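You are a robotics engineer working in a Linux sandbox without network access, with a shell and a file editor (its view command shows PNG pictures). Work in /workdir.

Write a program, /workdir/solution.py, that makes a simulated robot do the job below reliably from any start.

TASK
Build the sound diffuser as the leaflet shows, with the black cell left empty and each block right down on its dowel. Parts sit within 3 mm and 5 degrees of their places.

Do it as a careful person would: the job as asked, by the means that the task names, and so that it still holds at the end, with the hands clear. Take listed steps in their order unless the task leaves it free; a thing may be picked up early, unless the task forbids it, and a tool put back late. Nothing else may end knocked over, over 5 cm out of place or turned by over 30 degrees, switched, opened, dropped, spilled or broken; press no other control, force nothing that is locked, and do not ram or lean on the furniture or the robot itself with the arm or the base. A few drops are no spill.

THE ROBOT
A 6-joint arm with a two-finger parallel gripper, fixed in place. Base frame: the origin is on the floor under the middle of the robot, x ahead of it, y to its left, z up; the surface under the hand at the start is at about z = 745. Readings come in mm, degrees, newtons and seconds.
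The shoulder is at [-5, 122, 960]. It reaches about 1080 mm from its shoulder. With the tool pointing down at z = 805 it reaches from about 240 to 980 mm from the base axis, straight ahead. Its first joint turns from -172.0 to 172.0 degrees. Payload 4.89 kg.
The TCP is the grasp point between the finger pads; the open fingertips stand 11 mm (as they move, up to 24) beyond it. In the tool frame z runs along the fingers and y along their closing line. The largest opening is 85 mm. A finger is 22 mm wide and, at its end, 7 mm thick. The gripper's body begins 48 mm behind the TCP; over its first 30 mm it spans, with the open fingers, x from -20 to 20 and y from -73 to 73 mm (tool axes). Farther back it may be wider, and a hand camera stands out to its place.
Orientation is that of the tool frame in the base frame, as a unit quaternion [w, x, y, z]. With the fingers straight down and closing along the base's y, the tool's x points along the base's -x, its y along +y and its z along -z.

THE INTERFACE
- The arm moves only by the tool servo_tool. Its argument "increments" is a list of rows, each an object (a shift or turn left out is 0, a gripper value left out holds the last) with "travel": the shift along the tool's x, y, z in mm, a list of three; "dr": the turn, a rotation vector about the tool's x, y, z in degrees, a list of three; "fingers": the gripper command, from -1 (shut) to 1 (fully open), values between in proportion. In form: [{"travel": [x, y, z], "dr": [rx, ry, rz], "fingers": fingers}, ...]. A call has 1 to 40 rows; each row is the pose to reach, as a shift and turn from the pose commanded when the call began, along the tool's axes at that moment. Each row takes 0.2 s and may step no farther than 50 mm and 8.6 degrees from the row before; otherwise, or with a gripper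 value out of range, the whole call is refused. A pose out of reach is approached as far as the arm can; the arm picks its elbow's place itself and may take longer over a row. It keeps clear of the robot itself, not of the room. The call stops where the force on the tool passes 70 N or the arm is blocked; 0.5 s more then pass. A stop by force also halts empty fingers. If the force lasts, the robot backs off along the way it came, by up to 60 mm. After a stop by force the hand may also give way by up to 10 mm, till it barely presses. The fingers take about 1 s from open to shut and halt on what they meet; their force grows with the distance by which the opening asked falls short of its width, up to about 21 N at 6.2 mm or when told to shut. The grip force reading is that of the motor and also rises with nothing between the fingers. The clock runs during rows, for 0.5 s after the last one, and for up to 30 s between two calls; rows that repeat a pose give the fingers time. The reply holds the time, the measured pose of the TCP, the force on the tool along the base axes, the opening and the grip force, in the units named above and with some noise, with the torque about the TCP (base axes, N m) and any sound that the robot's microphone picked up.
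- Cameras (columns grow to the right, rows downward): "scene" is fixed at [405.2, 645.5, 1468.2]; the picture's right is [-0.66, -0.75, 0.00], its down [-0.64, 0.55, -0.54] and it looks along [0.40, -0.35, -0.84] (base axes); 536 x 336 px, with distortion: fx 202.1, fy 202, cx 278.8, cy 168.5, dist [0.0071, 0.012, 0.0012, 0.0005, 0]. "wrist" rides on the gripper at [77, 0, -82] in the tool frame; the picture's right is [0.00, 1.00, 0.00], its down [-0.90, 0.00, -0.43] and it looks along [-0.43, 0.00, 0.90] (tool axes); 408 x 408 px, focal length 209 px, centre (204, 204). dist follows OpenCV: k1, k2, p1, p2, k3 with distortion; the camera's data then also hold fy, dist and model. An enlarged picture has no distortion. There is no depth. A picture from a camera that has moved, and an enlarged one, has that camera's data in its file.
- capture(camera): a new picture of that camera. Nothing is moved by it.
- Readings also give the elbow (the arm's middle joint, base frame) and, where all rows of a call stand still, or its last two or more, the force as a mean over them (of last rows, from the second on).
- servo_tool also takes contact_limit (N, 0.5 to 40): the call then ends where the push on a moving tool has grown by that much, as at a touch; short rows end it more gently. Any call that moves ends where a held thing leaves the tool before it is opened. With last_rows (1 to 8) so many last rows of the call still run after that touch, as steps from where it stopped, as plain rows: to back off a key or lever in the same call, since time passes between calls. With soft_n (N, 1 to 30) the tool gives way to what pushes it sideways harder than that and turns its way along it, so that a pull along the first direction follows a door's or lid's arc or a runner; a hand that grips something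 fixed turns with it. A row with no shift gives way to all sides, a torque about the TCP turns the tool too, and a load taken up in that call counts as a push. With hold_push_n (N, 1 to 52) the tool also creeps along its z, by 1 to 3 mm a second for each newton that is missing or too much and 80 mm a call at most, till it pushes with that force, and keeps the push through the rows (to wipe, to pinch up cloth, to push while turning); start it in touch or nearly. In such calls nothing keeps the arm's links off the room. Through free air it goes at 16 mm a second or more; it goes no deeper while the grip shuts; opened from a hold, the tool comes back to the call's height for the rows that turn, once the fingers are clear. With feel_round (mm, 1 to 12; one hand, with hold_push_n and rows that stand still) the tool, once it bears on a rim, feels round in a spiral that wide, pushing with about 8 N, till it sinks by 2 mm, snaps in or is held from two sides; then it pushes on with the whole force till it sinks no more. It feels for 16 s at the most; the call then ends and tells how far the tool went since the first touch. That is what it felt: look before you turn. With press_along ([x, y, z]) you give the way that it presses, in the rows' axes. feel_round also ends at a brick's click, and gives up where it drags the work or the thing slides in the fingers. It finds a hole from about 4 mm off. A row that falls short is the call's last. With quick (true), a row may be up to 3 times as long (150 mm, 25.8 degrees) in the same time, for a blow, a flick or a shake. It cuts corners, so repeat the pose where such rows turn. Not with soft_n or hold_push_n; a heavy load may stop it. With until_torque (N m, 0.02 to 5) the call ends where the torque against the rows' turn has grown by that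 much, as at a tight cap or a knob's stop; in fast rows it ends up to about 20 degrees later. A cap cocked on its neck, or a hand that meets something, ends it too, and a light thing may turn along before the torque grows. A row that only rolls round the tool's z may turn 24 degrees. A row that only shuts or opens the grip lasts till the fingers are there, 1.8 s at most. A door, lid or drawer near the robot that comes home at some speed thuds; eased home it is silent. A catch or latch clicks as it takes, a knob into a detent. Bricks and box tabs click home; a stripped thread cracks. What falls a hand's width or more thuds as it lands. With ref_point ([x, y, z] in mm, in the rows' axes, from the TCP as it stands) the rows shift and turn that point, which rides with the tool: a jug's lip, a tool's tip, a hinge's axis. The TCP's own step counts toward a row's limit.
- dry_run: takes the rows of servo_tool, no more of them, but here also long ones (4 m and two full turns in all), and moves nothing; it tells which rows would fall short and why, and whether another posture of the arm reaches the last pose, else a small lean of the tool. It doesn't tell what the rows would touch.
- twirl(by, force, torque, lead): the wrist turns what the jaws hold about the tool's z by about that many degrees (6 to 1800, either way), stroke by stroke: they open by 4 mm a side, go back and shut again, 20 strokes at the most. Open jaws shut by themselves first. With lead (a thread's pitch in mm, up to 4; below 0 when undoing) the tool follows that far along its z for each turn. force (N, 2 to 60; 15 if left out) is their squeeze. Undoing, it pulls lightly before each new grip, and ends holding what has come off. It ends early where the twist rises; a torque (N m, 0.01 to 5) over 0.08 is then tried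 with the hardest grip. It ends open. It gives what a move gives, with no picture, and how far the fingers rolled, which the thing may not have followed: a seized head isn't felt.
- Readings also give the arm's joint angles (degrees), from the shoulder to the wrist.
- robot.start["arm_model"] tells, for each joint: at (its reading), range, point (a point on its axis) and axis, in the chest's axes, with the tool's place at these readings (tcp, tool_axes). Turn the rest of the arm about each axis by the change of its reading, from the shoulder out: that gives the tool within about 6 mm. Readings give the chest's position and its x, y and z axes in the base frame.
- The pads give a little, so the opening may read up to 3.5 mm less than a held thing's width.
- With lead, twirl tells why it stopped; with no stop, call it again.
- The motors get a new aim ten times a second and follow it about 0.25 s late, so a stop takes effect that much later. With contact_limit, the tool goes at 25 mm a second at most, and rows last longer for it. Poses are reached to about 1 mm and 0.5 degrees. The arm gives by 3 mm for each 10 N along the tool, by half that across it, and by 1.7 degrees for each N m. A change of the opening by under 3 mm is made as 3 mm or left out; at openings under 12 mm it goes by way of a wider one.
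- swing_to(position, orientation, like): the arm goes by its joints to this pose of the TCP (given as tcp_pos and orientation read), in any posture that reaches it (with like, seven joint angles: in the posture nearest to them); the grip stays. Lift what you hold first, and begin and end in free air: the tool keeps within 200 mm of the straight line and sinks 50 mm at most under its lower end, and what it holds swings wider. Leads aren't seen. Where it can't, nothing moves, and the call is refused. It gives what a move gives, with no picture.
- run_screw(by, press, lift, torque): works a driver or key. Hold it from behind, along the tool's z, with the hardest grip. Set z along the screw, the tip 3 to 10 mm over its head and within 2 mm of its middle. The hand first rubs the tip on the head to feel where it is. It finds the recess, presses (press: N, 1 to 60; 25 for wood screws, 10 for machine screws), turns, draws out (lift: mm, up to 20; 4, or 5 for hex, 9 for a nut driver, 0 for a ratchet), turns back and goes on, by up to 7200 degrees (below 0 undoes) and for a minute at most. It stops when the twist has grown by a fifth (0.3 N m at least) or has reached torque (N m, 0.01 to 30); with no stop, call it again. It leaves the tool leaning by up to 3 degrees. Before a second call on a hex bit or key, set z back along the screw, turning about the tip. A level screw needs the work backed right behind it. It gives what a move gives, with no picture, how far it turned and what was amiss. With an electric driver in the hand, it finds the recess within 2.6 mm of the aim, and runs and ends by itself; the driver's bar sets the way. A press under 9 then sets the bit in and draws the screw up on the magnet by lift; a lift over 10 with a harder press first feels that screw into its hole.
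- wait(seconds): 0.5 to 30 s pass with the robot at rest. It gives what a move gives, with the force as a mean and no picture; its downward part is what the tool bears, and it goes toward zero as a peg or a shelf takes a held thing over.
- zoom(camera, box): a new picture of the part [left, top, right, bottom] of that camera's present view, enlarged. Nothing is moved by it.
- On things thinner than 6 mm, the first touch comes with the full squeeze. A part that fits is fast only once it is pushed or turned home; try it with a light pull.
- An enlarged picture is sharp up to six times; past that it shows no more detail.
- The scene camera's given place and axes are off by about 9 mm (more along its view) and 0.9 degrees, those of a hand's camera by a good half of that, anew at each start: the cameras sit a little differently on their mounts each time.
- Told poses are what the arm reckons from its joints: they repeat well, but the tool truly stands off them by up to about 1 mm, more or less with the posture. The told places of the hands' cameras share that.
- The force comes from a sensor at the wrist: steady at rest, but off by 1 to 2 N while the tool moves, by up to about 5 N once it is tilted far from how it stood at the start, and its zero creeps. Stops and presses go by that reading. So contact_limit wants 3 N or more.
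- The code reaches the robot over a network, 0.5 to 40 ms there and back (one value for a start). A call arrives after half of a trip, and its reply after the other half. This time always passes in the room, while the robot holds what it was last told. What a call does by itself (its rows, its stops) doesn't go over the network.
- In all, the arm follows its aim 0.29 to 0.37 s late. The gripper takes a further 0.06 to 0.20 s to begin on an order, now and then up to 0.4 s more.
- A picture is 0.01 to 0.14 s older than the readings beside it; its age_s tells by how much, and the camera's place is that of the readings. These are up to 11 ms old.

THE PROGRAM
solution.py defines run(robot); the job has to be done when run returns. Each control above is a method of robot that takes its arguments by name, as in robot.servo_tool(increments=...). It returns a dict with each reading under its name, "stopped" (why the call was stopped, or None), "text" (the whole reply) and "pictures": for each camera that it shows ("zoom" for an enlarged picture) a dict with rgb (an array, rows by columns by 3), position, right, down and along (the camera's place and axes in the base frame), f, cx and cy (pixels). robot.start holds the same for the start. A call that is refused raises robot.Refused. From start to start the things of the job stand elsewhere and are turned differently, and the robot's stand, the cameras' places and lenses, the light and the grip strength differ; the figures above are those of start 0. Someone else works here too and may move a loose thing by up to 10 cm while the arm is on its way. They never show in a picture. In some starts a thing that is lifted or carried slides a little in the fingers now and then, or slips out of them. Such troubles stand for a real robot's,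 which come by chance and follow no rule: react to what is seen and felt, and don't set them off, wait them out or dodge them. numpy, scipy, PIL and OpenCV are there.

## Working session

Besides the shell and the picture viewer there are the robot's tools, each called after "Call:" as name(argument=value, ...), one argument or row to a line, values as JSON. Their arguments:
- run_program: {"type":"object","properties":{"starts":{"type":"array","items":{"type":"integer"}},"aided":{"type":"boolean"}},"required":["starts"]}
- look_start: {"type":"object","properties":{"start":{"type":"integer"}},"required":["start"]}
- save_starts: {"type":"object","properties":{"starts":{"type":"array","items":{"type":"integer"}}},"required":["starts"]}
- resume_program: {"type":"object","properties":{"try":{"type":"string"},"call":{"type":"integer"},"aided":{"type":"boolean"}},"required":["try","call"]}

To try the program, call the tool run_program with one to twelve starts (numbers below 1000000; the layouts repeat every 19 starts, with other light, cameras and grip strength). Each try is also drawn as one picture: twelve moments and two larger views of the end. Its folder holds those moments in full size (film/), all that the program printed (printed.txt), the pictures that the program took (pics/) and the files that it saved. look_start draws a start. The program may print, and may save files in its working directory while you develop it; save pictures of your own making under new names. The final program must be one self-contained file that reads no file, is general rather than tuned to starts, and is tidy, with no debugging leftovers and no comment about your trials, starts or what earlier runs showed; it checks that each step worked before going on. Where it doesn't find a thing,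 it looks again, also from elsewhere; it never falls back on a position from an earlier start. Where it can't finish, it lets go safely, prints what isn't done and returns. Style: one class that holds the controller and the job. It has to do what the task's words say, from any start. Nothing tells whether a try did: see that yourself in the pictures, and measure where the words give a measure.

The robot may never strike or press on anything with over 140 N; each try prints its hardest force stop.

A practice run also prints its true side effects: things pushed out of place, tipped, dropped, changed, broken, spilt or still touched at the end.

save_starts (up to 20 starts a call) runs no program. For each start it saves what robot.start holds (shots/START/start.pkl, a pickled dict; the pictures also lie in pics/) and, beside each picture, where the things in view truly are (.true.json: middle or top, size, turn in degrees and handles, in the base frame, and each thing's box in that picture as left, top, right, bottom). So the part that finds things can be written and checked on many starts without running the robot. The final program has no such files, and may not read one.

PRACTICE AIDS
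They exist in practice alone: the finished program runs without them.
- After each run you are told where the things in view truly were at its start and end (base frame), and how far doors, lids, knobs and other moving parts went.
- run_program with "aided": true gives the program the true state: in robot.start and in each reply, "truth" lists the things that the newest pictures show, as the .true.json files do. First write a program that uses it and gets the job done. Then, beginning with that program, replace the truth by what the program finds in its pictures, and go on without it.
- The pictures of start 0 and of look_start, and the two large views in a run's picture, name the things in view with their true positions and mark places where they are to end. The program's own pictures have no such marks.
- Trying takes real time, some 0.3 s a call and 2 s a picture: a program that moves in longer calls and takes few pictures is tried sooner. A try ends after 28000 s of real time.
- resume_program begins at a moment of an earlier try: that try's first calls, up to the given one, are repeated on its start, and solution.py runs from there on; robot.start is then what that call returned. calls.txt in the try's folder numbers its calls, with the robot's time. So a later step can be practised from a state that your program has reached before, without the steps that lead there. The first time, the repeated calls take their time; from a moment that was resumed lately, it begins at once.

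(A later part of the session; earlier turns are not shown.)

```bash
cd /workdir; sed -n 1,520p main.py
```

```text
"""Builds the sound diffuser: reads the leaflet's map and sets each block on its dowel.

Lengths are in mm and angles in degrees. A pose is a 4 x 4 matrix in the base frame. A set of
boxes is a pair: their poses, and their half sizes followed by a rounding radius.
"""
import functools
import itertools
from collections import Counter
from types import SimpleNamespace

import cv2
import numpy as np
from scipy.spatial.transform import Rotation

# The blocks, in the order of the leaflet's steps: cream, teal, brown and orange.
NAMES = ('short', 'medium', 'long', 'longest')
LENGTHS = (30.0, 52.0, 74.0, 96.0)
WIDTH = 40.0
BLACK = -1

# The board; heights count from the table.
TABLE = 745.0
PITCH = 41.0
RIM_INNER, RIM_OUTER = 82.5, 94.5
PLATE_TOP, RIM_TOP, DOWEL_TOP = 15.0, 25.0, 29.0
CELLS = list(itertools.product(range(4), repeat=2))

# The leaflet: its frame is on the table, under the map's middle in the plane of the leaning card.
CARD_RIGHT, CARD_LEFT, CARD_HEIGHT, CARD_LEAN = 85.0, -365.0, 310.0, 30.0
MAP_HEIGHT, MAP_SIZE = 70.5, 103.3

# The fingers' openings: the most, to go round a block, and to let go of one.
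OPEN, WIDE, RELEASE = 85.0, 60.0, 49.0
MOST_TILT = 63.0
MOST_BLUR = 4.5
CEILING = max(LENGTHS) + 20
HOVER = 22.0
ASIDES = ((0, 0), (1, 0), (-1, 0), (0, 1), (0, -1), (1, 1), (-1, -1), (1, -1), (-1, 1))
STAND, LIE, DRAG = 'stand', 'lie', 'drag'
UP = np.array([0.0, 0.0, 1.0])

# Points on the three faces and nine edges that a cube shows to an eye beyond its corner (1, 1, 1).
FACE_PROBES = np.array([np.roll((1, a, b), axis) for axis in range(3)
                        for a in (-0.65, 0, 0.65) for b in (-0.65, 0, 0.65)])
EDGE_PROBES = np.array([[np.roll((along, a, b), axis) for along in (-0.72, -0.24, 0.24, 0.72)]
                        for axis in range(3) for a, b in ((1, 1), (1, -1), (-1, 1))])


def poses(positions, turns):
    result = np.tile(np.eye(4), (len(positions), 1, 1))
    result[:, :3, :3] = Rotation.from_rotvec(turns, degrees=True).as_matrix()
    result[:, :3, 3] = positions
    return result


def pose(position=(0, 0, 0), turn=(0, 0, 0)):
    result = np.eye(4)
    result[:3, :3] = cv2.Rodrigues(np.radians(np.array(turn, float)))[0]
    result[:3, 3] = position
    return result


YAWS = poses(np.zeros((9, 3)), np.arange(0, 90, 10)[:, None] * UP)
QUARTERS = poses(np.zeros((4, 3)), np.arange(0, 360, 90)[:, None] * UP)


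def tool_pose(position, heading, lean=0.0):
    """The tool pointing down, its camera facing the heading, its tip leaning that way."""
    return pose(position, (0, 0, heading)) @ pose(turn=(0, 180 - lean, 0))


def shifted(frame, by):
    return pose(by) @ frame


def nudged(frame, by):
    """The frame shifted by by[:3] and turned about its own origin by by[3:], in base axes."""
    result = pose(turn=by[3:]) @ frame
    result[:3, 3] = frame[:3, 3] + by[:3]
    return result


def difference(goal, frame):
    """The nudge that takes the frame to the goal."""
    turn = Rotation.from_matrix(goal[:3, :3] @ frame[:3, :3].T).as_rotvec(degrees=True)
    return np.r_[goal[:3, 3] - frame[:3, 3], turn]


def is_at(frame, seat):
    """Whether a block's pose is that of the seat, but for quarter turns."""
    error = min((difference(frame, turned) for turned in seat @ QUARTERS), key=np.linalg.norm)
    return np.linalg.norm(error[:3]) < 2.8 and np.linalg.norm(error[3:]) < 4


def transform(frame, points):
    return np.asarray(points, float) @ frame[:3, :3].T + frame[:3, 3]


def bearing(vector):
    return float(np.degrees(np.arctan2(vector[1], vector[0])))


def unit(vectors):
    return vectors / (np.linalg.norm(vectors, axis=-1, keepdims=True) + 1e-9)


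def first_of(results):
    return next((result for result in results if result is not None), None)


def ramp(values, zero, one):
    return np.clip((values - zero) / (one - zero), 0, 1)


def boxes(frame, *spans):
    """Boxes that lie along the frame's axes, each as (x from, x to, y from, y to, z from, z to)."""
    spans = np.array(spans, float).reshape(-1, 3, 2)
    frames = np.tile(frame, (len(spans), 1, 1))
    frames[:, :3, 3] = transform(frame, spans.mean(2))
    return frames, np.c_[abs(spans[..., 1] - spans[..., 0]) / 2, np.zeros(len(spans))]


def rod(start, end, radius):
    along = unit(end - start)
    side = unit(np.cross(along, np.eye(3)[abs(along).argmin()]))
    frame = np.eye(4)
    frame[:3] = np.c_[along, side, np.cross(along, side), (start + end) / 2]
    return frame[None], np.array([[np.linalg.norm(end - start) / 2, 0, 0, radius]])


def joined(sets):
    sets = [(np.zeros((0, 4, 4)), np.zeros((0, 4)))] + list(sets)
    return np.concatenate([s[0] for s in sets]), np.concatenate([s[1] for s in sets])


def lowest(solid):
    frames, sizes = solid
    return float((frames[:, 2, 3] - (abs(frames[:, 2, :3]) * sizes[:, :3]).sum(1)).min())


def gap(first, second, enough=25.0):
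    """The least distance between two sets of boxes, by separating axes; below 0 they overlap."""
    (frames_a, sizes_a), (frames_b, sizes_b) = first, second
    apart = frames_b[None, :, :3, 3] - frames_a[:, None, :3, 3]
    bound_a = np.linalg.norm(sizes_a[:, :3], axis=1) + sizes_a[:, 3]
    bound_b = np.linalg.norm(sizes_b[:, :3], axis=1) + sizes_b[:, 3]
    i, j = np.nonzero(np.linalg.norm(apart, axis=2) - bound_a[:, None] - bound_b < enough)
    if not len(i):
        return enough
    a, b = frames_a[i, :3, :3], frames_b[j, :3, :3]
    rows_a, rows_b = a.transpose(0, 2, 1), b.transpose(0, 2, 1)
    crossed = np.cross(rows_a[:, :, None], rows_b[:, None]).reshape(-1, 9, 3)
    crossed = np.where(np.linalg.norm(crossed, axis=2, keepdims=True) > 1e-3, unit(crossed),
                       rows_a[:, :1])
    axes = np.concatenate([rows_a, rows_b, crossed], axis=1)
    spaces = (abs(axes @ apart[i, j, :, None]) - abs(axes @ a) @ sizes_a[i, :3, None]
              - abs(axes @ b) @ sizes_b[j, :3, None])
    return float(min(enough, (spaces.max((1, 2)) - sizes_a[i, 3] - sizes_b[j, 3]).min()))


def hits(eye, ways, solid, margin=1.0):
    """How far along each way from the eye the first of the boxes lies, in lengths of that way."""
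    frames, sizes = solid
    start = (eye - frames[:, :3, 3])[:, None] @ frames[:, :3, :3]
    ways = ways @ frames[:, :3, :3] + 1e-9
    half = sizes[:, None, :3] + margin
    low, high = (-half - start) / ways, (half - start) / ways
    enter, leave = np.minimum(low, high).max(2), np.maximum(low, high).min(2)
    return np.where((enter < leave) & (enter > 0), enter, np.inf).min(0, initial=np.inf)


def sample(image, pixels):
    grid = np.asarray(pixels, np.float32).reshape(-1, pixels.shape[-2], 2)
    values = cv2.remap(image, grid, None, cv2.INTER_LINEAR, borderMode=cv2.BORDER_REPLICATE)
    return values.reshape(pixels.shape[:-1] + image.shape[2:])


def half_size(kind):
    return np.array([WIDTH, WIDTH, LENGTHS[kind]]) / 2


def block_box(kind, frame):
    return frame[None], np.r_[half_size(kind), 0][None]


def fingertip(opening):
    """How far the fingertips stand beyond the TCP; they swing on links as they shut."""
    return float(np.sqrt(57.5 ** 2 - (opening / 2 - 5.7) ** 2)) - 33.2


def finger_boxes(tool, opening):
    inner, tip = opening / 2, fingertip(opening)
    spans = [(-20, 20, -73, 73, -103, -48)]
    for side in (-1, 1):
        for wide, near, far, top, bottom in ((11.5, 0, 7.5, 39, 0), (8, 0, 15, 42, 6.5),
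                                             (14, -2, 21, 48, 38), (16, -8, 36, 65, 44)):
            spans.append((-wide, wide, side * (inner + near), side * (inner + far),
                          tip - top, tip - bottom))
    return boxes(tool, *spans)


def hand_boxes(tool, opening):
    """The fingers, the gripper's neck, the housing on its back, the camera and its bracket."""
    return joined([finger_boxes(tool, opening),
                   boxes(tool, (-39, 39, -39, 39, -170, -103), (-57, -32, -19, 19, -131, -86),
                         (64, 107, -20, 20, -124, -76), (38, 70, -10, 10, -135, -108))])


@functools.lru_cache(None)
def grips(kind):
    """The ways to hold a block across its width. With no lean the fingers point at its hole's end."""
    half, loads = half_size(kind), []
    pad = np.array([(x, 0, fingertip(WIDTH) - z) for x in np.arange(-10.5, 11) for z in np.arange(0.5, 34)])
    for lean in range(-170, 181, 10):
        sin, cos = np.sin(np.radians(lean)), np.cos(np.radians(lean))
        pinches = [(0, 0, np.sign(cos) * (half[2] - depth + 10 * abs(cos) + 11.5 * abs(sin)))
                   for depth in ((32, 26, 19.5, 16) if kind else (22, 17.5, 14))]
        if abs(sin) > 0.6:
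            pinches += [(np.sign(sin) * (depth - half[0] - 10 * abs(sin) - 11.5 * abs(cos)), 0, along)
                        for depth in (28, 20, 14) for along in (0, 12 - half[2], half[2] - 12)]
        for pinch in pinches:
            tool = tool_pose(pinch, 0, lean) @ pose((0, 0, 10 - fingertip(WIDTH)))
            hold = (abs(transform(tool, pad)) < half).all(1).sum() / 22
            if hold >= 13.5 and gap(finger_boxes(tool, WIDTH + 1), block_box(kind, np.eye(4))) > 0:
                loads.append(SimpleNamespace(kind=kind, tool=tool, grip=np.linalg.inv(tool), lean=lean, hold=hold))
    return loads


class DiffuserBuilder:
    """The controller and the job."""

    def __init__(self, robot):
        self.robot = robot
        self.note(robot.start)
        self.aim = self.tool.copy()
        self.measure_arm(robot.start)
        self.mount_error = np.eye(4)
        self.tint = None
        self.table = TABLE
        self.board = None
        self.black_cell = None
        self.leaflet = None
        self.card_left = CARD_LEFT
        self.pattern = None
        self.loose = []
        self.placed = {}
        self.held = None
        self.spots = []
        self.failures = []
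        self.amiss = None
        self.dice = np.random.default_rng(0)

    # ---------------------------------------------------------------- the arm

    def note(self, reply):
        w, x, y, z = reply['orientation']
        self.tool = pose(reply['tcp_pos'], Rotation.from_quat([x, y, z, w]).as_rotvec(degrees=True))
        self.opening = float(reply['finger_gap'])

    def measure_arm(self, start):
        """Takes the links' lengths and the camera's mount from the start's readings."""
        model = start['arm_model']
        chest = np.array(start['chest position'])
        base, shoulder, _, elbow, first, second, third = np.array(model['point']) + chest
        across = np.array(model['axis'][1])
        tool = pose(np.array(model['tcp']) + chest,
                    Rotation.from_matrix(np.array(model['tool_axes']).T).as_rotvec(degrees=True))
        self.arm = SimpleNamespace(
            base=base, aside=(shoulder - base) @ across, offset=(second - base) @ across,
            upper=np.linalg.norm(np.cross(elbow - shoulder, across)),
            fore=np.linalg.norm(np.cross(first - elbow, across)),
            wrist=(third - second) @ unit(np.cross(tool[:3, 2], across)),
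            hand=(tool[:3, 3] - second) @ tool[:3, 2])
        self.mount = np.linalg.inv(self.tool) @ self.told_pose(start['pictures']['wrist'])

    def posture(self, tool, least_bend=18.0):
        """The arm's joints for a tool pose, or None where that is out of easy reach."""
        arm = self.arm
        centre = tool[:3, 3] - arm.hand * tool[:3, 2]
        out = centre - arm.base
        radius = np.hypot(out[0], out[1])
        if radius < 2 * abs(arm.offset) or -tool[2, 2] < np.cos(np.radians(MOST_TILT + 18 - least_bend)):
            return None
        swing = np.arctan2(out[1], out[0]) - np.arcsin(arm.offset / radius)
        ahead = np.array([np.cos(swing), np.sin(swing), 0])
        across = np.array([-ahead[1], ahead[0], 0])
        link = unit(np.cross(tool[:3, 2], across))
        wrist = centre - arm.wrist * link - arm.offset * across
        far, high = (wrist - arm.base) @ ahead, wrist[2] - arm.base[2]
        cosine = (far ** 2 + high ** 2 - arm.upper ** 2 - arm.fore ** 2) / (2 * arm.upper * arm.fore)
        roll = bearing([-link @ tool[:3, 0], link @ tool[:3, 1]])
        if not -0.85 < cosine < np.cos(np.radians(least_bend)) or abs(roll) > 190 - least_bend:
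            return None
        bend = np.arccos(cosine)
        lean = np.arctan2(far, high) - np.arctan2(arm.fore * np.sin(bend), arm.upper + arm.fore * cosine)
        elbow = arm.base + arm.upper * (np.sin(lean) * ahead + np.cos(lean) * UP)
        return SimpleNamespace(heading=np.degrees(swing) - roll, roll=roll, elbow=elbow, wrist=wrist,
                               centre=centre, link=link, across=across)

    def arm_boxes(self, tool, joints):
        knuckle = joints.wrist + self.arm.offset * joints.across
        aside = self.arm.aside * joints.across
        return joined([rod(self.arm.base + aside, joints.elbow + aside, 56),
                       rod(joints.elbow, joints.elbow + aside, 60), rod(joints.elbow, joints.wrist, 48),
                       rod(joints.wrist - 25 * joints.across, knuckle, 44),
                       rod(knuckle - 25 * joints.link, joints.centre, 44),
                       rod(joints.centre - 25 * tool[:3, 2], tool[:3, 3] - 150 * tool[:3, 2], 42)])

    def within_reach(self, tool):
        """The pose, shifted toward the robot or away from it as far as is needed to reach it."""
        inward = unit((self.arm.base - tool[:3, 3]) * (1, 1, 0))
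        for by in sorted(range(-150, 400, 10), key=abs):
            if self.posture(shifted(tool, inward * by)):
                return shifted(tool, inward * by)
        return None

    def servo(self, path, opening=None, touch=None):
        """Runs through the poses, a row each. Tells whether nothing stopped the arm."""
        path = list(path)
        while path:
            rows = []
            for frame in path[:40]:
                step = difference(np.linalg.inv(self.aim) @ frame, np.eye(4))
                if np.linalg.norm(step[3:]) > 160:
                    break
                rows.append({'travel': step[:3].tolist(), 'dr': step[3:].tolist()})
                if opening is not None:
                    rows[-1]['fingers'] = float(np.clip(2 * opening / OPEN - 1, -1, 1))
            options = {} if touch is None else {'contact_limit': touch}
            reply = self.robot.servo_tool(increments=rows, **options)
            self.note(reply)
            self.track_aim([self.aim] + path[:len(rows)], bool(reply['stopped']))
            if reply['stopped']:
                return False
            path = path[len(rows):]
        return True

    def track_aim(self, path, stopped):
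        """Keeps the pose that is commanded, from which the next call's rows count."""
        aim = path[-1]
        if stopped:
            between = [nudged(a, difference(b, a) * share) for a, b in zip(path, path[1:])
                       for share in np.linspace(0, 1, 9)]
            aim = min(between, key=lambda frame: np.linalg.norm(difference(self.tool, frame)))
        error = difference(self.tool, aim)
        near = np.linalg.norm(error[:3]) < 2.0 and np.linalg.norm(error[3:]) < 1.0
        self.aim = nudged(aim, error * (0.25 if near else 1.0))

    def leg(self, start, goal, step=32.0, gentle=True):
        """Poses along a straight line, turning the way that the wrist's range allows."""
        first, last = self.posture(start, 0), self.posture(goal, 0)
        spin = last.heading - first.heading if first and last else 0.0
        rest = difference(nudged(goal, np.r_[0, 0, 0, 0, 0, -spin]), start)
        turn = np.hypot(abs(spin) + abs(rest[5]), np.linalg.norm(rest[3:5]))
        count = max(np.linalg.norm(rest[:3]) / step, turn / 7.5, 1e-3)
        if gentle:
            rows = np.arange(int(np.ceil(count + 1.2)))
            weights = np.minimum(1, 0.35 * (1 + np.minimum(rows, rows[::-1])))
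            weights = np.r_[weights, [0.35] * int(np.ceil(max(0, count - weights.sum()) / 0.35))]
        else:
            weights = np.ones(int(np.ceil(count)))
        return [nudged(nudged(start, rest * share), np.r_[0, 0, 0, 0, 0, spin * share])
                for share in np.cumsum(weights) / weights.sum()]

    def line(self, goal, step=32.0, opening=None, touch=None):
        return self.servo(self.leg(self.aim, goal, step, touch is None), opening, touch)

    def rise_by(self, rise):
        goal = shifted(self.aim, UP * rise)
        nearer = self.within_reach(goal)
        self.line(goal if nearer is None else nearer)

    def set_fingers(self, opening):
        for _ in range(3):
            self.servo([self.aim], opening)
            if opening == 0 or abs(self.opening - opening) < 3.5:
                break

    # ---------------------------------------------------------------- keeping clear

    def rim_boxes(self):
        return joined(boxes(side, (RIM_INNER, RIM_OUTER, -RIM_OUTER, RIM_OUTER, 0, RIM_TOP))
                      for side in self.board @ QUARTERS)

    def plate_box(self):
        return boxes(self.board, (-RIM_OUTER, RIM_OUTER, -RIM_OUTER, RIM_OUTER, 0, PLATE_TOP))

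    def board_boxes(self):
        free = [cell for cell in CELLS if cell != self.black_cell and cell not in self.placed]
        dowels = [(x - 4, x + 4, y - 4, y + 4, PLATE_TOP, DOWEL_TOP)
                  for x, y in (np.reshape(free, (-1, 2)) - 1.5) * PITCH]
        return joined([self.plate_box(), self.rim_boxes(), boxes(self.board, *dowels)])

    def solid_boxes(self, but_cell=None):
        """The things that stay put, less the dowels, which a block may have inside it."""
        return joined([self.plate_box(), self.rim_boxes(), self.placed_boxes(but_cell), self.leaflet_boxes()])

    def placed_boxes(self, but=None):
        return joined(block_box(kind, self.seat(cell, kind))
                      for cell, kind in self.placed.items() if cell != but)

    def loose_boxes(self, but=()):
        return joined(block_box(block.kind, block.pose) for block in self.loose
                      if not any(block is other for other in but))

    def card(self):
        return self.leaflet @ pose(turn=(90 - CARD_LEAN, 0, 0))

    def leaflet_boxes(self, margin=0.0):
        if self.leaflet is None:
            return joined([])
        sides = (self.card_left - margin, CARD_RIGHT + margin)
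        return joined([boxes(self.leaflet, (*sides, 0, 170, 0, 8)),
                       boxes(self.card(), (*sides, 0, CARD_HEIGHT + 2 * margin, -12, margin)),
                       boxes(self.leaflet, (sides[0] + 100, sides[1] - 100, 120, 170, 0, 200))])

    def obstacles(self, but=()):
        if self.board is None:
            return joined([])
        return joined([self.board_boxes(), self.placed_boxes(), self.loose_boxes(but),
                       self.leaflet_boxes(3.0)])

    def seat(self, cell, kind):
        """The pose of a block that is right down in the cell."""
        x, y = (np.array(cell) - 1.5) * PITCH
        return self.board @ pose((x, y, PLATE_TOP + LENGTHS[kind] / 2))

    def moving_boxes(self, tool, opening, load):
        parts = [hand_boxes(tool, opening)]
        if load is not None:
            parts.append(block_box(load.kind, tool @ load.grip))
        return joined(parts)

    def clearance(self, path, opening, obstacles, load=None, least_bend=18.0):
        """The room that the arm, the hand and its load have along the poses."""
        parts, room, last = [], np.inf, None
        for tool in path:
            joints = self.posture(tool, least_bend)
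            if joints is None or (last and abs(joints.roll - last.roll) > 90):
                return -np.inf
            last = joints
            parts += [self.arm_boxes(tool, joints), self.moving_boxes(tool, opening, load)]
            room = min(room, lowest(hand_boxes(tool, opening)) - self.table)
        return min(room, gap(joined(parts), obstacles))

    def route(self, goal, opening):
        """A way to the goal: up, across above everything that is loose, and down."""
        obstacles = self.obstacles()
        ends = (self.aim, goal)
        rooms = [self.clearance([end], opening, obstacles, self.held, 5.0) for end in ends]
        if rooms[1] < 0.5:
            return None
        step = 32.0 if self.held is None else 26.0
        if np.linalg.norm(difference(goal, self.aim) * (1, 1, 0, 1, 1, 1)) < 25:
            direct = self.leg(self.aim, goal, step)
            if self.clearance(direct, opening, obstacles, self.held, 10.0) >= min(*rooms, 4) - 0.5:
                return direct
        ceiling = self.table + (CEILING if self.leaflet is not None else 330)
        floors = [end[2, 3] + max(0, ceiling - lowest(self.moving_boxes(end, opening, self.held)))
                  for end in ends]
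        for wanted in (20.0, 6.0):
            for extra in (0, 20, 50, 100, 160, 230, 300):
                tops = [self.within_reach(shifted(end, UP * (max(floor, min(floors) + extra) - end[2, 3])))
                        for end, floor in zip(ends, floors)]
                if tops[0] is None or tops[1] is None:
                    continue
                for detour in self.detours(*tops):
                    corners = [self.aim, tops[0], *detour, tops[1], goal]
                    legs = [self.leg(a, b, step) if np.linalg.norm(difference(b, a)) > 0.5 else []
                            for a, b in zip(corners, corners[1:])]
                    needs = ([min(rooms[0], 4) - 0.5] + [min(wanted, *rooms) - 0.5] * (len(legs) - 2)
                             + [min(rooms[1], 4) - 0.5])
                    if all(not leg or self.clearance(leg, opening, obstacles, self.held, 10.0) >= need
                           for leg, need in zip(legs, needs)):
                        return sum(legs, []) or [goal]
        return None

    def detours(self, start, goal):
        """Ways across: straight, with the hand upright, round the robot, or bowed out from the leaflet."""
        yield []
        corners = [self.within_reach(tool_pose(end[:3, 3], self.posture(end).heading)) for end in (start, goal)]
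        if corners[0] is not None and corners[1] is not None:
            yield corners
        middle = self.leg(start, goal, 10.0, False)
        middle = middle[len(middle) // 2]
        outward = (middle[:3, 3] - self.arm.base) * (1, 1, 0)
        ways = [unit(outward)] if np.linalg.norm(outward) < 600 else []
        if self.leaflet is not None:
            ways.append(-self.leaflet[:3, 1])
        for way in ways:
            corner = self.within_reach(shifted(middle, 110 * way))
            if corner is not None:
                yield [corner]

    def travel(self, goal, opening=None):
        """Goes to the goal, changing to the opening on the way. Tells whether it got there."""
        path = self.route(goal, max(opening or 0, self.opening))
        if path is None or not self.servo(path + [goal] * 2, opening):
            return False
        return np.linalg.norm(difference(goal, self.tool)) < 4

    # ---------------------------------------------------------------- pictures

    @staticmethod
    def told_pose(picture):
        axes = np.array([picture['right'], picture['down'], picture['along']]).T
        return pose(picture['position'], Rotation.from_matrix(axes).as_rotvec(degrees=True))

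    def develop(self, picture, on_hand=True):
        """A view: the picture with its camera, and how much each pixel is of each block's colour."""
        rgb = np.asarray(picture['rgb'], np.float32)
        lens = np.array([[picture['f'], 0, picture['cx'] - 0.5],
                         [0, picture.get('fy', picture['f']), picture['cy'] - 0.5], [0, 0, 1]])
        if picture.get('dist') is not None:
            rgb = cv2.undistort(rgb, lens, np.array(picture['dist'], float))
        smooth = cv2.GaussianBlur(rgb, (0, 0), 0.9)
        logs = np.log(smooth + 4)
        tint = self.tint if on_hand and self.tint is not None else self.grey_of(smooth[::3, ::3])
        logs = logs - tint.astype(np.float32)
        red, yellow, light = logs[..., 0] - logs[..., 1], logs[..., 1] - logs[..., 2], logs.mean(2)
```

```bash
cd /workdir; sed -n 520,960p main.py
```

```text
        red, yellow, light = logs[..., 0] - logs[..., 1], logs[..., 1] - logs[..., 2], logs.mean(2)
        chroma = np.hypot(red, yellow)
        neutral = ramp(chroma, 0.13, 0.07)
        bright = light[(neutral > 0.5) & (light > np.log(70))]
        level = np.median(bright) if len(bright) > 500 else np.log(130)
        tinted = (1 - neutral) * ramp(smooth.max(2), 14, 24)
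        teal = tinted * ramp(-red, 0.12, 0.22) * ramp(abs(yellow - 0.2), 0.45, 0.3)
        warm = tinted * ramp(red, -0.2, -0.1) * ramp(yellow, 0.0, 0.05)
        vivid = ramp(yellow + 0.6 * red + 0.35 * np.maximum(light - 4.4, 0), 0.77, 0.87)
        vivid = cv2.dilate(vivid * warm, np.ones((3, 3)))
        reddish = ramp(red - 0.67 * yellow, 0.01, 0.05)
        cream = np.maximum(warm * (1 - vivid) * (1 - reddish) * ramp(light, 3.2, 3.5),
                           ramp(smooth[..., 1], 238, 248))
        brownish = np.maximum(warm, ramp(smooth.max(2), 30, 18))
        told, tool = self.told_pose(picture), self.tool
        return SimpleNamespace(
            told=told, on_hand=on_hand, lens=lens, tool=tool, rgb=cv2.GaussianBlur(rgb, (0, 0), 0.6),
            fingers=finger_boxes(tool, self.opening) if on_hand else joined([]),
            red=red, yellow=yellow, light=light, neutral=neutral, lines={},
            dark=ramp(light - level, -0.35, -0.65) * ramp(chroma, 0.45, 0.3),
            colours=[cream, teal, warm * (1 - vivid) * reddish, warm * vivid], akin=[warm, teal, brownish, warm])

    @staticmethod
    def grey_of(pixels):
        """The colour cast, as the tint of the commonest near-grey among the pixels."""
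        pixels = pixels.reshape(-1, 3)
        logs = np.log(pixels[(pixels.min(1) > 50) & (pixels.max(1) < 235)] + 4)
        tints = logs - logs.mean(1, keepdims=True)
        tint = np.zeros(3)
        for radius in (0.25, 0.15, 0.08, 0.05):
            near = tints[np.linalg.norm(tints - tint, axis=1) < radius]
            if len(near):
                tint = np.median(near, axis=0)
        return tint

    def look(self, at=None, radius=None):
        """A picture from the hand, enlarged round a point if one is given."""
        if at is None:
            return self.develop(self.robot.capture(camera='wrist')['pictures']['wrist'])
        plain = self.robot.start['pictures']['wrist']
        size = plain['rgb'].shape[0]
        x, y, depth = transform(np.linalg.inv(self.tool @ self.mount @ self.mount_error), at)
        half = float(np.clip(plain['f'] * radius / depth, size / 12, size / 2 - 1))
        u, v = np.clip(np.array([x, y]) * plain['f'] / depth + size / 2, half, size - half).tolist()
        reply = self.robot.zoom(camera='wrist', box=[u - half, v - half, u + half, v + half])
        return self.develop(reply['pictures']['zoom'])

    def camera(self, view):
        return view.told @ self.mount_error if view.on_hand else view.told

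    def project(self, view, points):
        """The points' pixels and depths."""
        camera = self.camera(view)
        seen = (points - camera[:3, 3]) @ camera[:3, :3] @ view.lens.T
        depth = np.maximum(seen[..., 2], 1.0)
        return seen[..., :2] / depth[..., None], depth

    def visible(self, view, points, screens):
        pixels, depth = self.project(view, points)
        inside = (depth > 20) & (pixels > 3).all(1) & (pixels < np.array(view.red.shape[::-1]) - 4).all(1)
        eye = self.camera(view)[:3, 3]
        return inside & (hits(eye, points - eye, joined([view.fingers, screens])) > 1)

    def flatten(self, view, image, height, corner, step, count):
        """The image as it falls on a level plane, on a square grid that begins at the corner."""
        camera = self.camera(view)
        plane = np.c_[(step, 0, 0), (0, step, 0), np.r_[corner, height] - camera[:3, 3]]
        mapping = view.lens @ camera[:3, :3].T @ plane
        flat = cv2.warpPerspective(image, mapping, (count, count),
                                   flags=cv2.INTER_LINEAR | cv2.WARP_INVERSE_MAP)
        index = np.arange(count)
        return flat * (mapping[2, 0] * index + mapping[2, 1] * index[:, None] + mapping[2, 2] > 20)

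    def trace(self, view, image, edges, reach):
        """Finds each edge point in the picture, across its edge and within reach of where it should be.

        A plain image has to fall off toward the edge's outside; in colour any step will do.
        """
        points, along, outward = edges
        pixels, depth = self.project(view, points)
        normals = unit(self.project(view, points + along)[0] - pixels)[:, ::-1] * (1, -1)
        normals *= np.sign(((self.project(view, points + outward)[0] - pixels) * normals).sum(1))[:, None]
        span = max(2.0, reach * view.lens[0, 0] / np.median(depth))
        offsets = np.arange(-np.ceil(2 * span) - 2, np.ceil(2 * span) + 3) / 2
        profile = sample(image, pixels[:, None] + normals[:, None] * offsets[:, None])
        slope = (profile[:, :-4] + profile[:, 1:-3] - profile[:, 3:-1] - profile[:, 4:]) / 3
        offsets = offsets[2:-2]
        slope, least = (np.linalg.norm(slope, axis=2), 3.0) if image.ndim == 3 else (slope, 0.05)
        peaks = (slope[:, 1:-1] >= slope[:, :-2]) & (slope[:, 1:-1] > slope[:, 2:])
        best = (slope[:, 1:-1] * peaks * np.exp(-0.5 * (offsets[1:-1] / span) ** 2)).argmax(1)
        rows = np.arange(len(best))
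        before, peak, after = (slope[rows, best + k] for k in range(3))
        found = peaks[rows, best] & (peak > least)
        offset = offsets[best + 1] + 0.25 * (after - before) / np.maximum(2 * peak - before - after, 1e-6)
        return np.where(found, offset, 0.0), normals, found

    def fit(self, views, frame, outline, spread, stages, calibrate=False):
        """Moves a thing's pose until its edges lie on those in the views.

        outline(view, frame) gives the edges in sight. spread is how far the pose may be off, along and
        about its own axes. A stage is a reach and the function that picks the view's image for it.
        Returns the pose and the share of the edge points that agree with it.
        """
        firm = 1 / np.r_[spread, (8, 8, 8, 1.5, 1.5, 1.5) if calibrate else [1e-6] * 6] ** 2
        total, share = np.zeros(12), 0.0
        for reach, image_of in stages:
            rows, misses, count = [], [], 0
            for view in views:
                edges = outline(view, frame)
                if len(edges[0]) < 4:
                    continue
                offsets, normals, found = self.trace(view, image_of(view), edges, reach)
                camera, points = self.camera(view), edges[0]
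                seen = (points - camera[:3, 3]) @ camera[:3, :3]
                pull = np.c_[normals, -(normals * seen[:, :2]).sum(1) / seen[:, 2]]
                pull *= view.lens[0, 0] / seen[:, 2:]
                own = pull @ camera[:3, :3].T @ frame[:3, :3]
                lever = (points - frame[:3, 3]) @ frame[:3, :3]
                rows.append(np.c_[own, np.radians(np.cross(lever, own)),
                                  -pull, -np.radians(np.cross(seen, pull))][found])
                misses.append(offsets[found])
                count += len(found)
            if not count:
                return frame, 0.0
            rows, misses = np.concatenate(rows), np.concatenate(misses)
            step, left = np.zeros(12), misses
            for _ in range(5):
                scale = max(0.5, 1.5 * np.median(abs(left))) if len(left) else 1.0
                weights = 1 / (1 + (left / scale) ** 2)
                step = np.linalg.solve((rows.T * weights) @ rows + np.diag(firm),
                                       (rows.T * weights) @ misses - firm * total)
                left = misses - rows @ step
            total += step
            frame = frame @ pose(step[:3], step[3:6])
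            if calibrate:
                self.mount_error = self.mount_error @ pose(step[6:9], step[9:])
            share = (abs(left) < 1.0).sum() / count
        return frame, share

    def in_sight(self, view, frame, edges, screens):
        """Those of a thing's edge points that the view shows, in the base frame."""
        points, along, outward = (np.concatenate(part) for part in zip(*edges))
        points = transform(frame, points)
        keep = self.visible(view, points, screens)
        return points[keep], along[keep] @ frame[:3, :3].T, outward[keep] @ frame[:3, :3].T

    @staticmethod
    def edge(middle, along, outward, length, count):
        points = middle + np.linspace(-length / 2, length / 2, count)[:, None] * along
        return points, np.tile(along, (count, 1)), np.tile(outward, (count, 1))

    def vantage(self, target, height, turn=0.0, lean=0.0):
        """A tool pose, so high over the table, that has the target in the clear part of the picture."""
        tool = tool_pose((0, 0, self.table + height), bearing(target - self.arm.base) + turn, lean)
        camera = tool @ self.mount
        ray = camera[:3, :3] @ (0, -0.17, 1)
        hit = camera[:3, 3] + ray * (target[2] - camera[2, 3]) / ray[2]
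        return self.within_reach(shifted(tool, target - hit))

    def visit(self, target, height, turn=0.0, lean=0.0):
        goal = self.vantage(target, height, turn, lean)
        return goal is not None and self.travel(goal, WIDE)

    def views_of(self, target, radius, rounds):
        """Enlarged views of the target from those of the turns, leans and heights that can be reached."""
        now = self.posture(self.aim, 0)
        return [self.look(target, radius) for turn, lean, height in rounds[::-1 if now and now.roll < 0 else 1]
                if any(self.visit(target, height, turn, lean * share) for share in (1, 0))]

    # ---------------------------------------------------------------- the board

    def spot_board(self, view, filling):
        """The likeliest pose of the board, a square of that filling in a dark rim, and how well it matches."""
        step, corner, count = 5.0, np.array([-1250.0, -1250.0]), 500
        filled, dark = (self.flatten(view, image, self.table + 20, corner, step, count).astype(np.float32)
                        for image in (filling, view.dark))
        x, y = np.meshgrid(*[np.arange(-32, 33) * step] * 2)
        best = (0.0, None)
        for yaw in range(0, 90, 5):
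            cos, sin = np.cos(np.radians(yaw)), np.sin(np.radians(yaw))
            ring = np.maximum(abs(x * cos + y * sin), abs(y * cos - x * sin))
            inner, rim, outer = (np.float32(mask / mask.sum()) for mask in (
                ring < RIM_INNER - 8, (ring > RIM_INNER) & (ring < RIM_OUTER),
                (ring > RIM_OUTER + 10) & (ring < RIM_OUTER + 25)))
            score = (np.maximum(cv2.filter2D(filled, -1, inner - outer), 0)
                     * np.maximum(cv2.filter2D(dark, -1, rim - outer), 0))
            row, column = np.unravel_index(score.argmax(), score.shape)
            if score[row, column] > best[0]:
                middle = np.r_[corner + step * np.array([column, row]), self.table]
                best = (float(score[row, column]), pose(middle, (0, 0, yaw)))
        return best

    def board_outline(self, view, frame):
        """The edges between the board's black parts and what is lighter beside them."""
        eye = transform(np.linalg.inv(frame), self.camera(view)[:3, 3])
        edges = []
        for out in np.array([(1.0, 0, 0), (0, 1, 0), (-1, 0, 0), (0, -1, 0)]):
            along = np.cross(UP, out)
            inner = PLATE_TOP if eye @ out < RIM_INNER else RIM_TOP
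            outer = RIM_TOP if eye @ out < RIM_OUTER else PLATE_TOP
            edges.append(self.edge(out * RIM_INNER + UP * inner, along, out, 150, 30))
            edges.append(self.edge(out * RIM_OUTER + UP * outer, along, -out, 175, 30))
        if self.black_cell is not None:
            middle = np.r_[(np.array(self.black_cell) - 1.5) * PITCH, PLATE_TOP]
            edges = [[part[abs(edge[0] - middle)[:, :2].max(1) > 24] for part in edge] for edge in edges]
            for out in np.array([(1.0, 0, 0), (0, 1, 0), (-1, 0, 0), (0, -1, 0)]):
                if middle @ out < PITCH:
                    edges.append(self.edge(middle + out * WIDTH / 2, np.cross(UP, out), -out, 30, 8))
        screens = [self.placed_boxes(), self.loose_boxes(), self.leaflet_boxes()]
        if self.held:
            screens.append(block_box(self.held.kind, view.tool @ self.held.grip))
        return self.in_sight(view, frame, edges, joined(screens))

    def fit_board(self, views, frame, spread, reaches, calibrate=False):
        stages = [(reach, lambda view: view.rgb.mean(2) / 60) for reach in reaches]
        return self.fit(views, frame, self.board_outline, spread, stages, calibrate)

    def find_board(self):
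        """Finds the board in the first pictures, or by looking round, and looks at it from above."""
        pictures = self.robot.start['pictures']
        views = [self.develop(pictures[name], name == 'wrist') for name in ('scene', 'wrist')]
        guesses = sorted((self.spot_board(view, view.colours[0]) for view in views), key=lambda guess: -guess[0])
        targets = [frame[:3, 3] for score, frame in guesses if score > 0.08]
        here = bearing(self.tool[:3, 3] - self.arm.base)
        for turn in sorted(range(-70, 90, 35), key=lambda turn: abs(turn - here)):
            targets.append(transform(pose(turn=(0, 0, turn)), (720, 0, self.table)))
        for target in targets:
            for _ in range(2):
                if not self.visit(target, 370):
                    break
                view = self.look()
                self.mount = np.linalg.inv(self.tool) @ view.told
                score, frame = self.spot_board(view, view.colours[0])
                if score < 0.08:
                    break
                frame, share = self.fit_board([view], frame, (9, 9, 15, 1e-3, 1e-3, 5), (12, 8, 5, 3))
                target = frame[:3, 3]
                if score > 0.3 and share > 0.6 and self.find_black_cell(view, frame):
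                    self.board = shifted(frame, UP * (self.table - frame[2, 3]))
                    around = np.array([(x, y, 0) for x in range(-200, 201, 8) for y in range(-200, 201, 8)])
                    around = transform(frame, around)
                    around = around[self.visible(view, around, self.board_boxes())]
                    self.tint = self.grey_of(sample(view.rgb, self.project(view, around)[0]))
                    return True
        return False

    def find_black_cell(self, view, frame):
        patch = np.array([(x, y, PLATE_TOP) for x in (-10, 10) for y in (-10, 10)])
        points = transform(frame, [patch + np.r_[(np.array(cell) - 1.5) * PITCH, 0] for cell in CELLS])
        if not self.visible(view, points.reshape(-1, 3), joined([])).all():
            return False
        light = sample(view.light, self.project(view, points)[0]).mean(1)
        darkest, second = np.argsort(light)[:2]
        if light[second] - light[darkest] < 0.5:
            return False
        self.black_cell = CELLS[darkest]
        return True

    def calibrate(self):
        """Finds how the camera truly sits on the hand, and the board's place, from views all round."""
        middle = self.board[:3, 3] + UP * PLATE_TOP
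        rounds = [(-135, 0, 215), (-90, -18, 240), (-45, 18, 200), (0, -22, 210), (0, 22, 180),
                  (45, 0, 300), (90, 15, 200), (135, -12, 215)]
        views = []
        for extra in (0, 70):
            views += self.views_of(middle, 150, [(turn, lean, height + extra) for turn, lean, height in rounds])
            if len(views) < 4:
                continue
            frame, share = self.fit_board(views, self.board, (15, 15, 15, 1e-3, 1e-3, 5),
                                          (14, 10, 7, 4, 2, 1.5, 1), calibrate=True)
            if share > 0.7:
                self.board, self.table = frame, frame[2, 3]
                return True
            self.mount_error = np.eye(4)
        return False

    def check_board(self, views, spread):
        """Measures the board anew, if it is about where it was. Tells whether it is."""
        frame, share = self.fit_board(views, self.board, (spread, spread, 0.05, 1e-3, 1e-3, 0.6 * spread),
                                      (3 + 2 * spread, 2 + spread, 2, 1))
        if share > 0.5:
            self.board = frame
        return share > 0.5

    def regain_board(self):
        """Finds the board again after it has been pushed aside."""
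        before = self.board
        for turn in (0, 90, -90):
            if not self.visit(before[:3, 3], 370, turn):
                continue
            view = self.look()
            score, frame = self.spot_board(view, 1 - view.neutral)
            if score > 0.03 and np.linalg.norm((frame - before)[:3, 3]) < 160:
                self.board = min(frame @ QUARTERS, key=lambda turned: np.linalg.norm(difference(turned, before)))
                if self.check_board([view], 6.0):
                    return True
                self.board = before
        return False

    # ---------------------------------------------------------------- the leaflet

    def spot_map(self, view):
        """Finds the leaflet's map, a dark-framed grid of colours. Returns its corners and its cells."""
        best = None
        blue = view.rgb[..., 2]
        for level in (60, 80, 100, 125, 150, 180):
            for contour in cv2.findContours(np.uint8(blue < level), cv2.RETR_LIST, cv2.CHAIN_APPROX_NONE)[0]:
                area = cv2.contourArea(contour)
                if area < 300:
                    continue
                hull = cv2.convexHull(contour)
                corners = cv2.approxPolyDP(hull, 0.04 * cv2.arcLength(hull, True), True)
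                if len(corners) != 4 or not 0.85 < area / cv2.contourArea(corners) < 1.25:
                    continue
                corners = self.sharpen(contour[:, 0].astype(np.float32), corners[:, 0].astype(float))
                reading = None if corners is None else self.read_map(view, corners)
                if reading and (best is None or reading.doubt < best.doubt):
                    best = reading
        return best

    @staticmethod
    def sharpen(contour, corners):
        """A contour's four corners, clockwise, as the crossings of its straight sides."""
        if cv2.contourArea(corners.astype(np.float32), oriented=True) < 0:
            corners = corners[::-1]
        lines = []
        for start, end in zip(corners, np.roll(corners, -1, 0)):
            length = np.linalg.norm(end - start)
            along = unit(end - start)
            across = np.array([along[1], -along[0]])
            near = (abs((contour - (start + end) / 2) @ along) < 0.4 * length) & (
                abs((contour - start) @ across) < 2 + 0.06 * length)
            if near.sum() < 4:
                return None
            dx, dy, x, y = cv2.fitLine(contour[near], cv2.DIST_HUBER, 0, 0.01, 0.01).ravel()
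            x, y = np.array([x, y]) + 0.5 * across
            lines.append((dy, -dx, dx * y - dy * x))
        crossings = np.cross(np.roll(lines, 1, 0), lines)
        return crossings[:, :2] / crossings[:, 2:] if abs(crossings[:, 2]).min() > 0.1 else None

    def read_map(self, view, corners):
        rim = 4 * RIM_OUTER / (2 * PITCH) / 2
        square = np.float32([(-rim, -rim), (rim, -rim), (rim, rim), (-rim, rim)])
        mapping = cv2.getPerspectiveTransform(square, np.float32(corners))
        patch = np.array(list(itertools.product((-0.2, 0, 0.2), repeat=2)))
        spots = np.array([patch + (column - 1.5, row - 1.5) for row, column in CELLS])
        pixels = cv2.perspectiveTransform(spots, mapping)
        shades = np.stack([sample(image, pixels) for image in (view.red, view.yellow, view.light)], 2)
        red, yellow, light = np.median(shades, axis=1).T
        kinds = np.where(yellow > 0.42, 3, 2)
        kinds[red < 0.13 + 0.45 * yellow] = 0
        kinds[red < -0.15] = 1
        black = (np.hypot(red, yellow) < 0.16) & (light < np.median(light) - 0.2)
        kinds[black] = BLACK
        doubt = float(shades.std(1).mean())
        if black.sum() != 1 or len(set(kinds)) < 4 or doubt > 0.04:
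            return None
        reading = SimpleNamespace(view=view, corners=corners, kinds=kinds.reshape(4, 4))
        miss = self.leaflet_pose(reading)[1]
        reading.doubt = doubt + miss / 200
        return reading if miss < 6 else None

    def leaflet_pose(self, reading):
        """Where the leaflet stands, from its map's corners, and by how much they miss their places."""
        camera = self.camera(reading.view)
        rays = np.c_[reading.corners, np.ones(4)] @ np.linalg.inv(reading.view.lens).T @ camera[:3, :3].T
        square = np.array([(-1, 1), (1, 1), (1, -1), (-1, -1)]) * MAP_SIZE / 2 + (0, MAP_HEIGHT)
        model = transform(pose(turn=(90 - CARD_LEAN, 0, 0)), np.c_[square, np.zeros(4)])
        options = []
        for first in range(4):
            turned = np.roll(rays, first, 0)
            ends = camera[:3, 3] + turned * ((self.table + model[:, 2] - camera[2, 3]) / turned[:, 2])[:, None]
            seen, known = ((points - points.mean(0)) @ (1, 1j, 0) for points in (ends, model))
            frame = pose(turn=(0, 0, np.angle((seen * known.conj()).sum(), deg=True)))
            frame[:3, 3] = ends.mean(0) - transform(frame, model.mean(0))
            options.append((frame, float(np.linalg.norm(transform(frame, model) - ends, axis=1).mean())))
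        return min(options, key=lambda option: option[1])

    def pattern_of(self, reading):
        """The map's cells, turned so that its black cell is the board's."""
        for quarter in range(4):
            kinds = np.rot90(reading.kinds, quarter)
            if kinds[self.black_cell] == BLACK:
                return {cell: int(kinds[cell]) for cell in CELLS if cell != self.black_cell}
        return None

    def find_leaflet(self):
        """Looks round from above the board until two pictures give the same map. Returns the later."""
        patterns = []
        for height, lean, ahead in ((370, 12, 110), (400, 0, 150), (360, 25, 220)):
            for turn in (0, 60, 130, -60, -130):
                way = transform(pose(turn=(0, 0, bearing(self.board[:3, 3] - self.arm.base) + turn)),
                                (ahead, 0, 0))
                target = self.board[:3, 3] + way
                turn += bearing(self.board[:3, 3] - self.arm.base) - bearing(target - self.arm.base)
                if not self.visit(target, height, turn, lean):
                    continue
                reading = self.spot_map(self.look())
                if reading is None:
                    continue
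                patterns.append(self.pattern_of(reading))
                card = self.leaflet_pose(reading)[0] @ pose(turn=(90 - CARD_LEAN, 0, 0))
                reading = self.spot_map(self.look(transform(card, (0, MAP_HEIGHT, 0)), 130))
                if reading is None:
                    continue
                pattern = self.pattern_of(reading)
                if pattern is not None and pattern in patterns:
                    self.pattern, self.leaflet = pattern, self.leaflet_pose(reading)[0]
                    return reading
                patterns.append(pattern)
        return None

    def measure_card(self, views):
        """Finds the card's left edge, where its white ends."""
        across = np.arange(CARD_LEFT - 20, CARD_LEFT + 60)
        points = transform(self.card(), [[(x, y, 0) for x in across] for y in range(20, 131, 10)])
        edges = []
        for view in views:
            seen = self.visible(view, points.reshape(-1, 3), self.loose_boxes()).reshape(points.shape[:2])
            sight = unit(self.camera(view)[:3, 3] - points[0, 0]) @ self.card()[:3, 2]
            if seen.all(1).sum() >= 4 and sight > 0.3:
                profile = np.median(sample(view.light, self.project(view, points[seen.all(1)])[0]), axis=0)
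                rise = np.convolve(profile, np.repeat((0.2, -0.2), 5), 'valid')
                if rise.max() > 0.15:
                    edges.append(across[rise.argmax()] + 4.5)
        if edges:
            self.card_left = min(edges) - 1

    # ---------------------------------------------------------------- seeing blocks

    def cover(self, view, but=(), but_cell=None):
        """For every second pixel, the depth of the nearest known thing and the colours it may have."""
        size = np.array(view.light.shape) // 2
        cover = SimpleNamespace(view=view, depth=np.full(size, np.inf), colours=np.zeros((*size, 4), bool))
        self.paint(cover, joined([view.fingers, self.leaflet_boxes(2.0)]), range(4))
        self.paint(cover, self.board_boxes(), [0])
        for cell, kind in self.placed.items():
            if cell != but_cell:
                self.paint(cover, block_box(kind, self.seat(cell, kind)), [kind])
        for block in self.loose:
            if not any(block is other for other in but):
```

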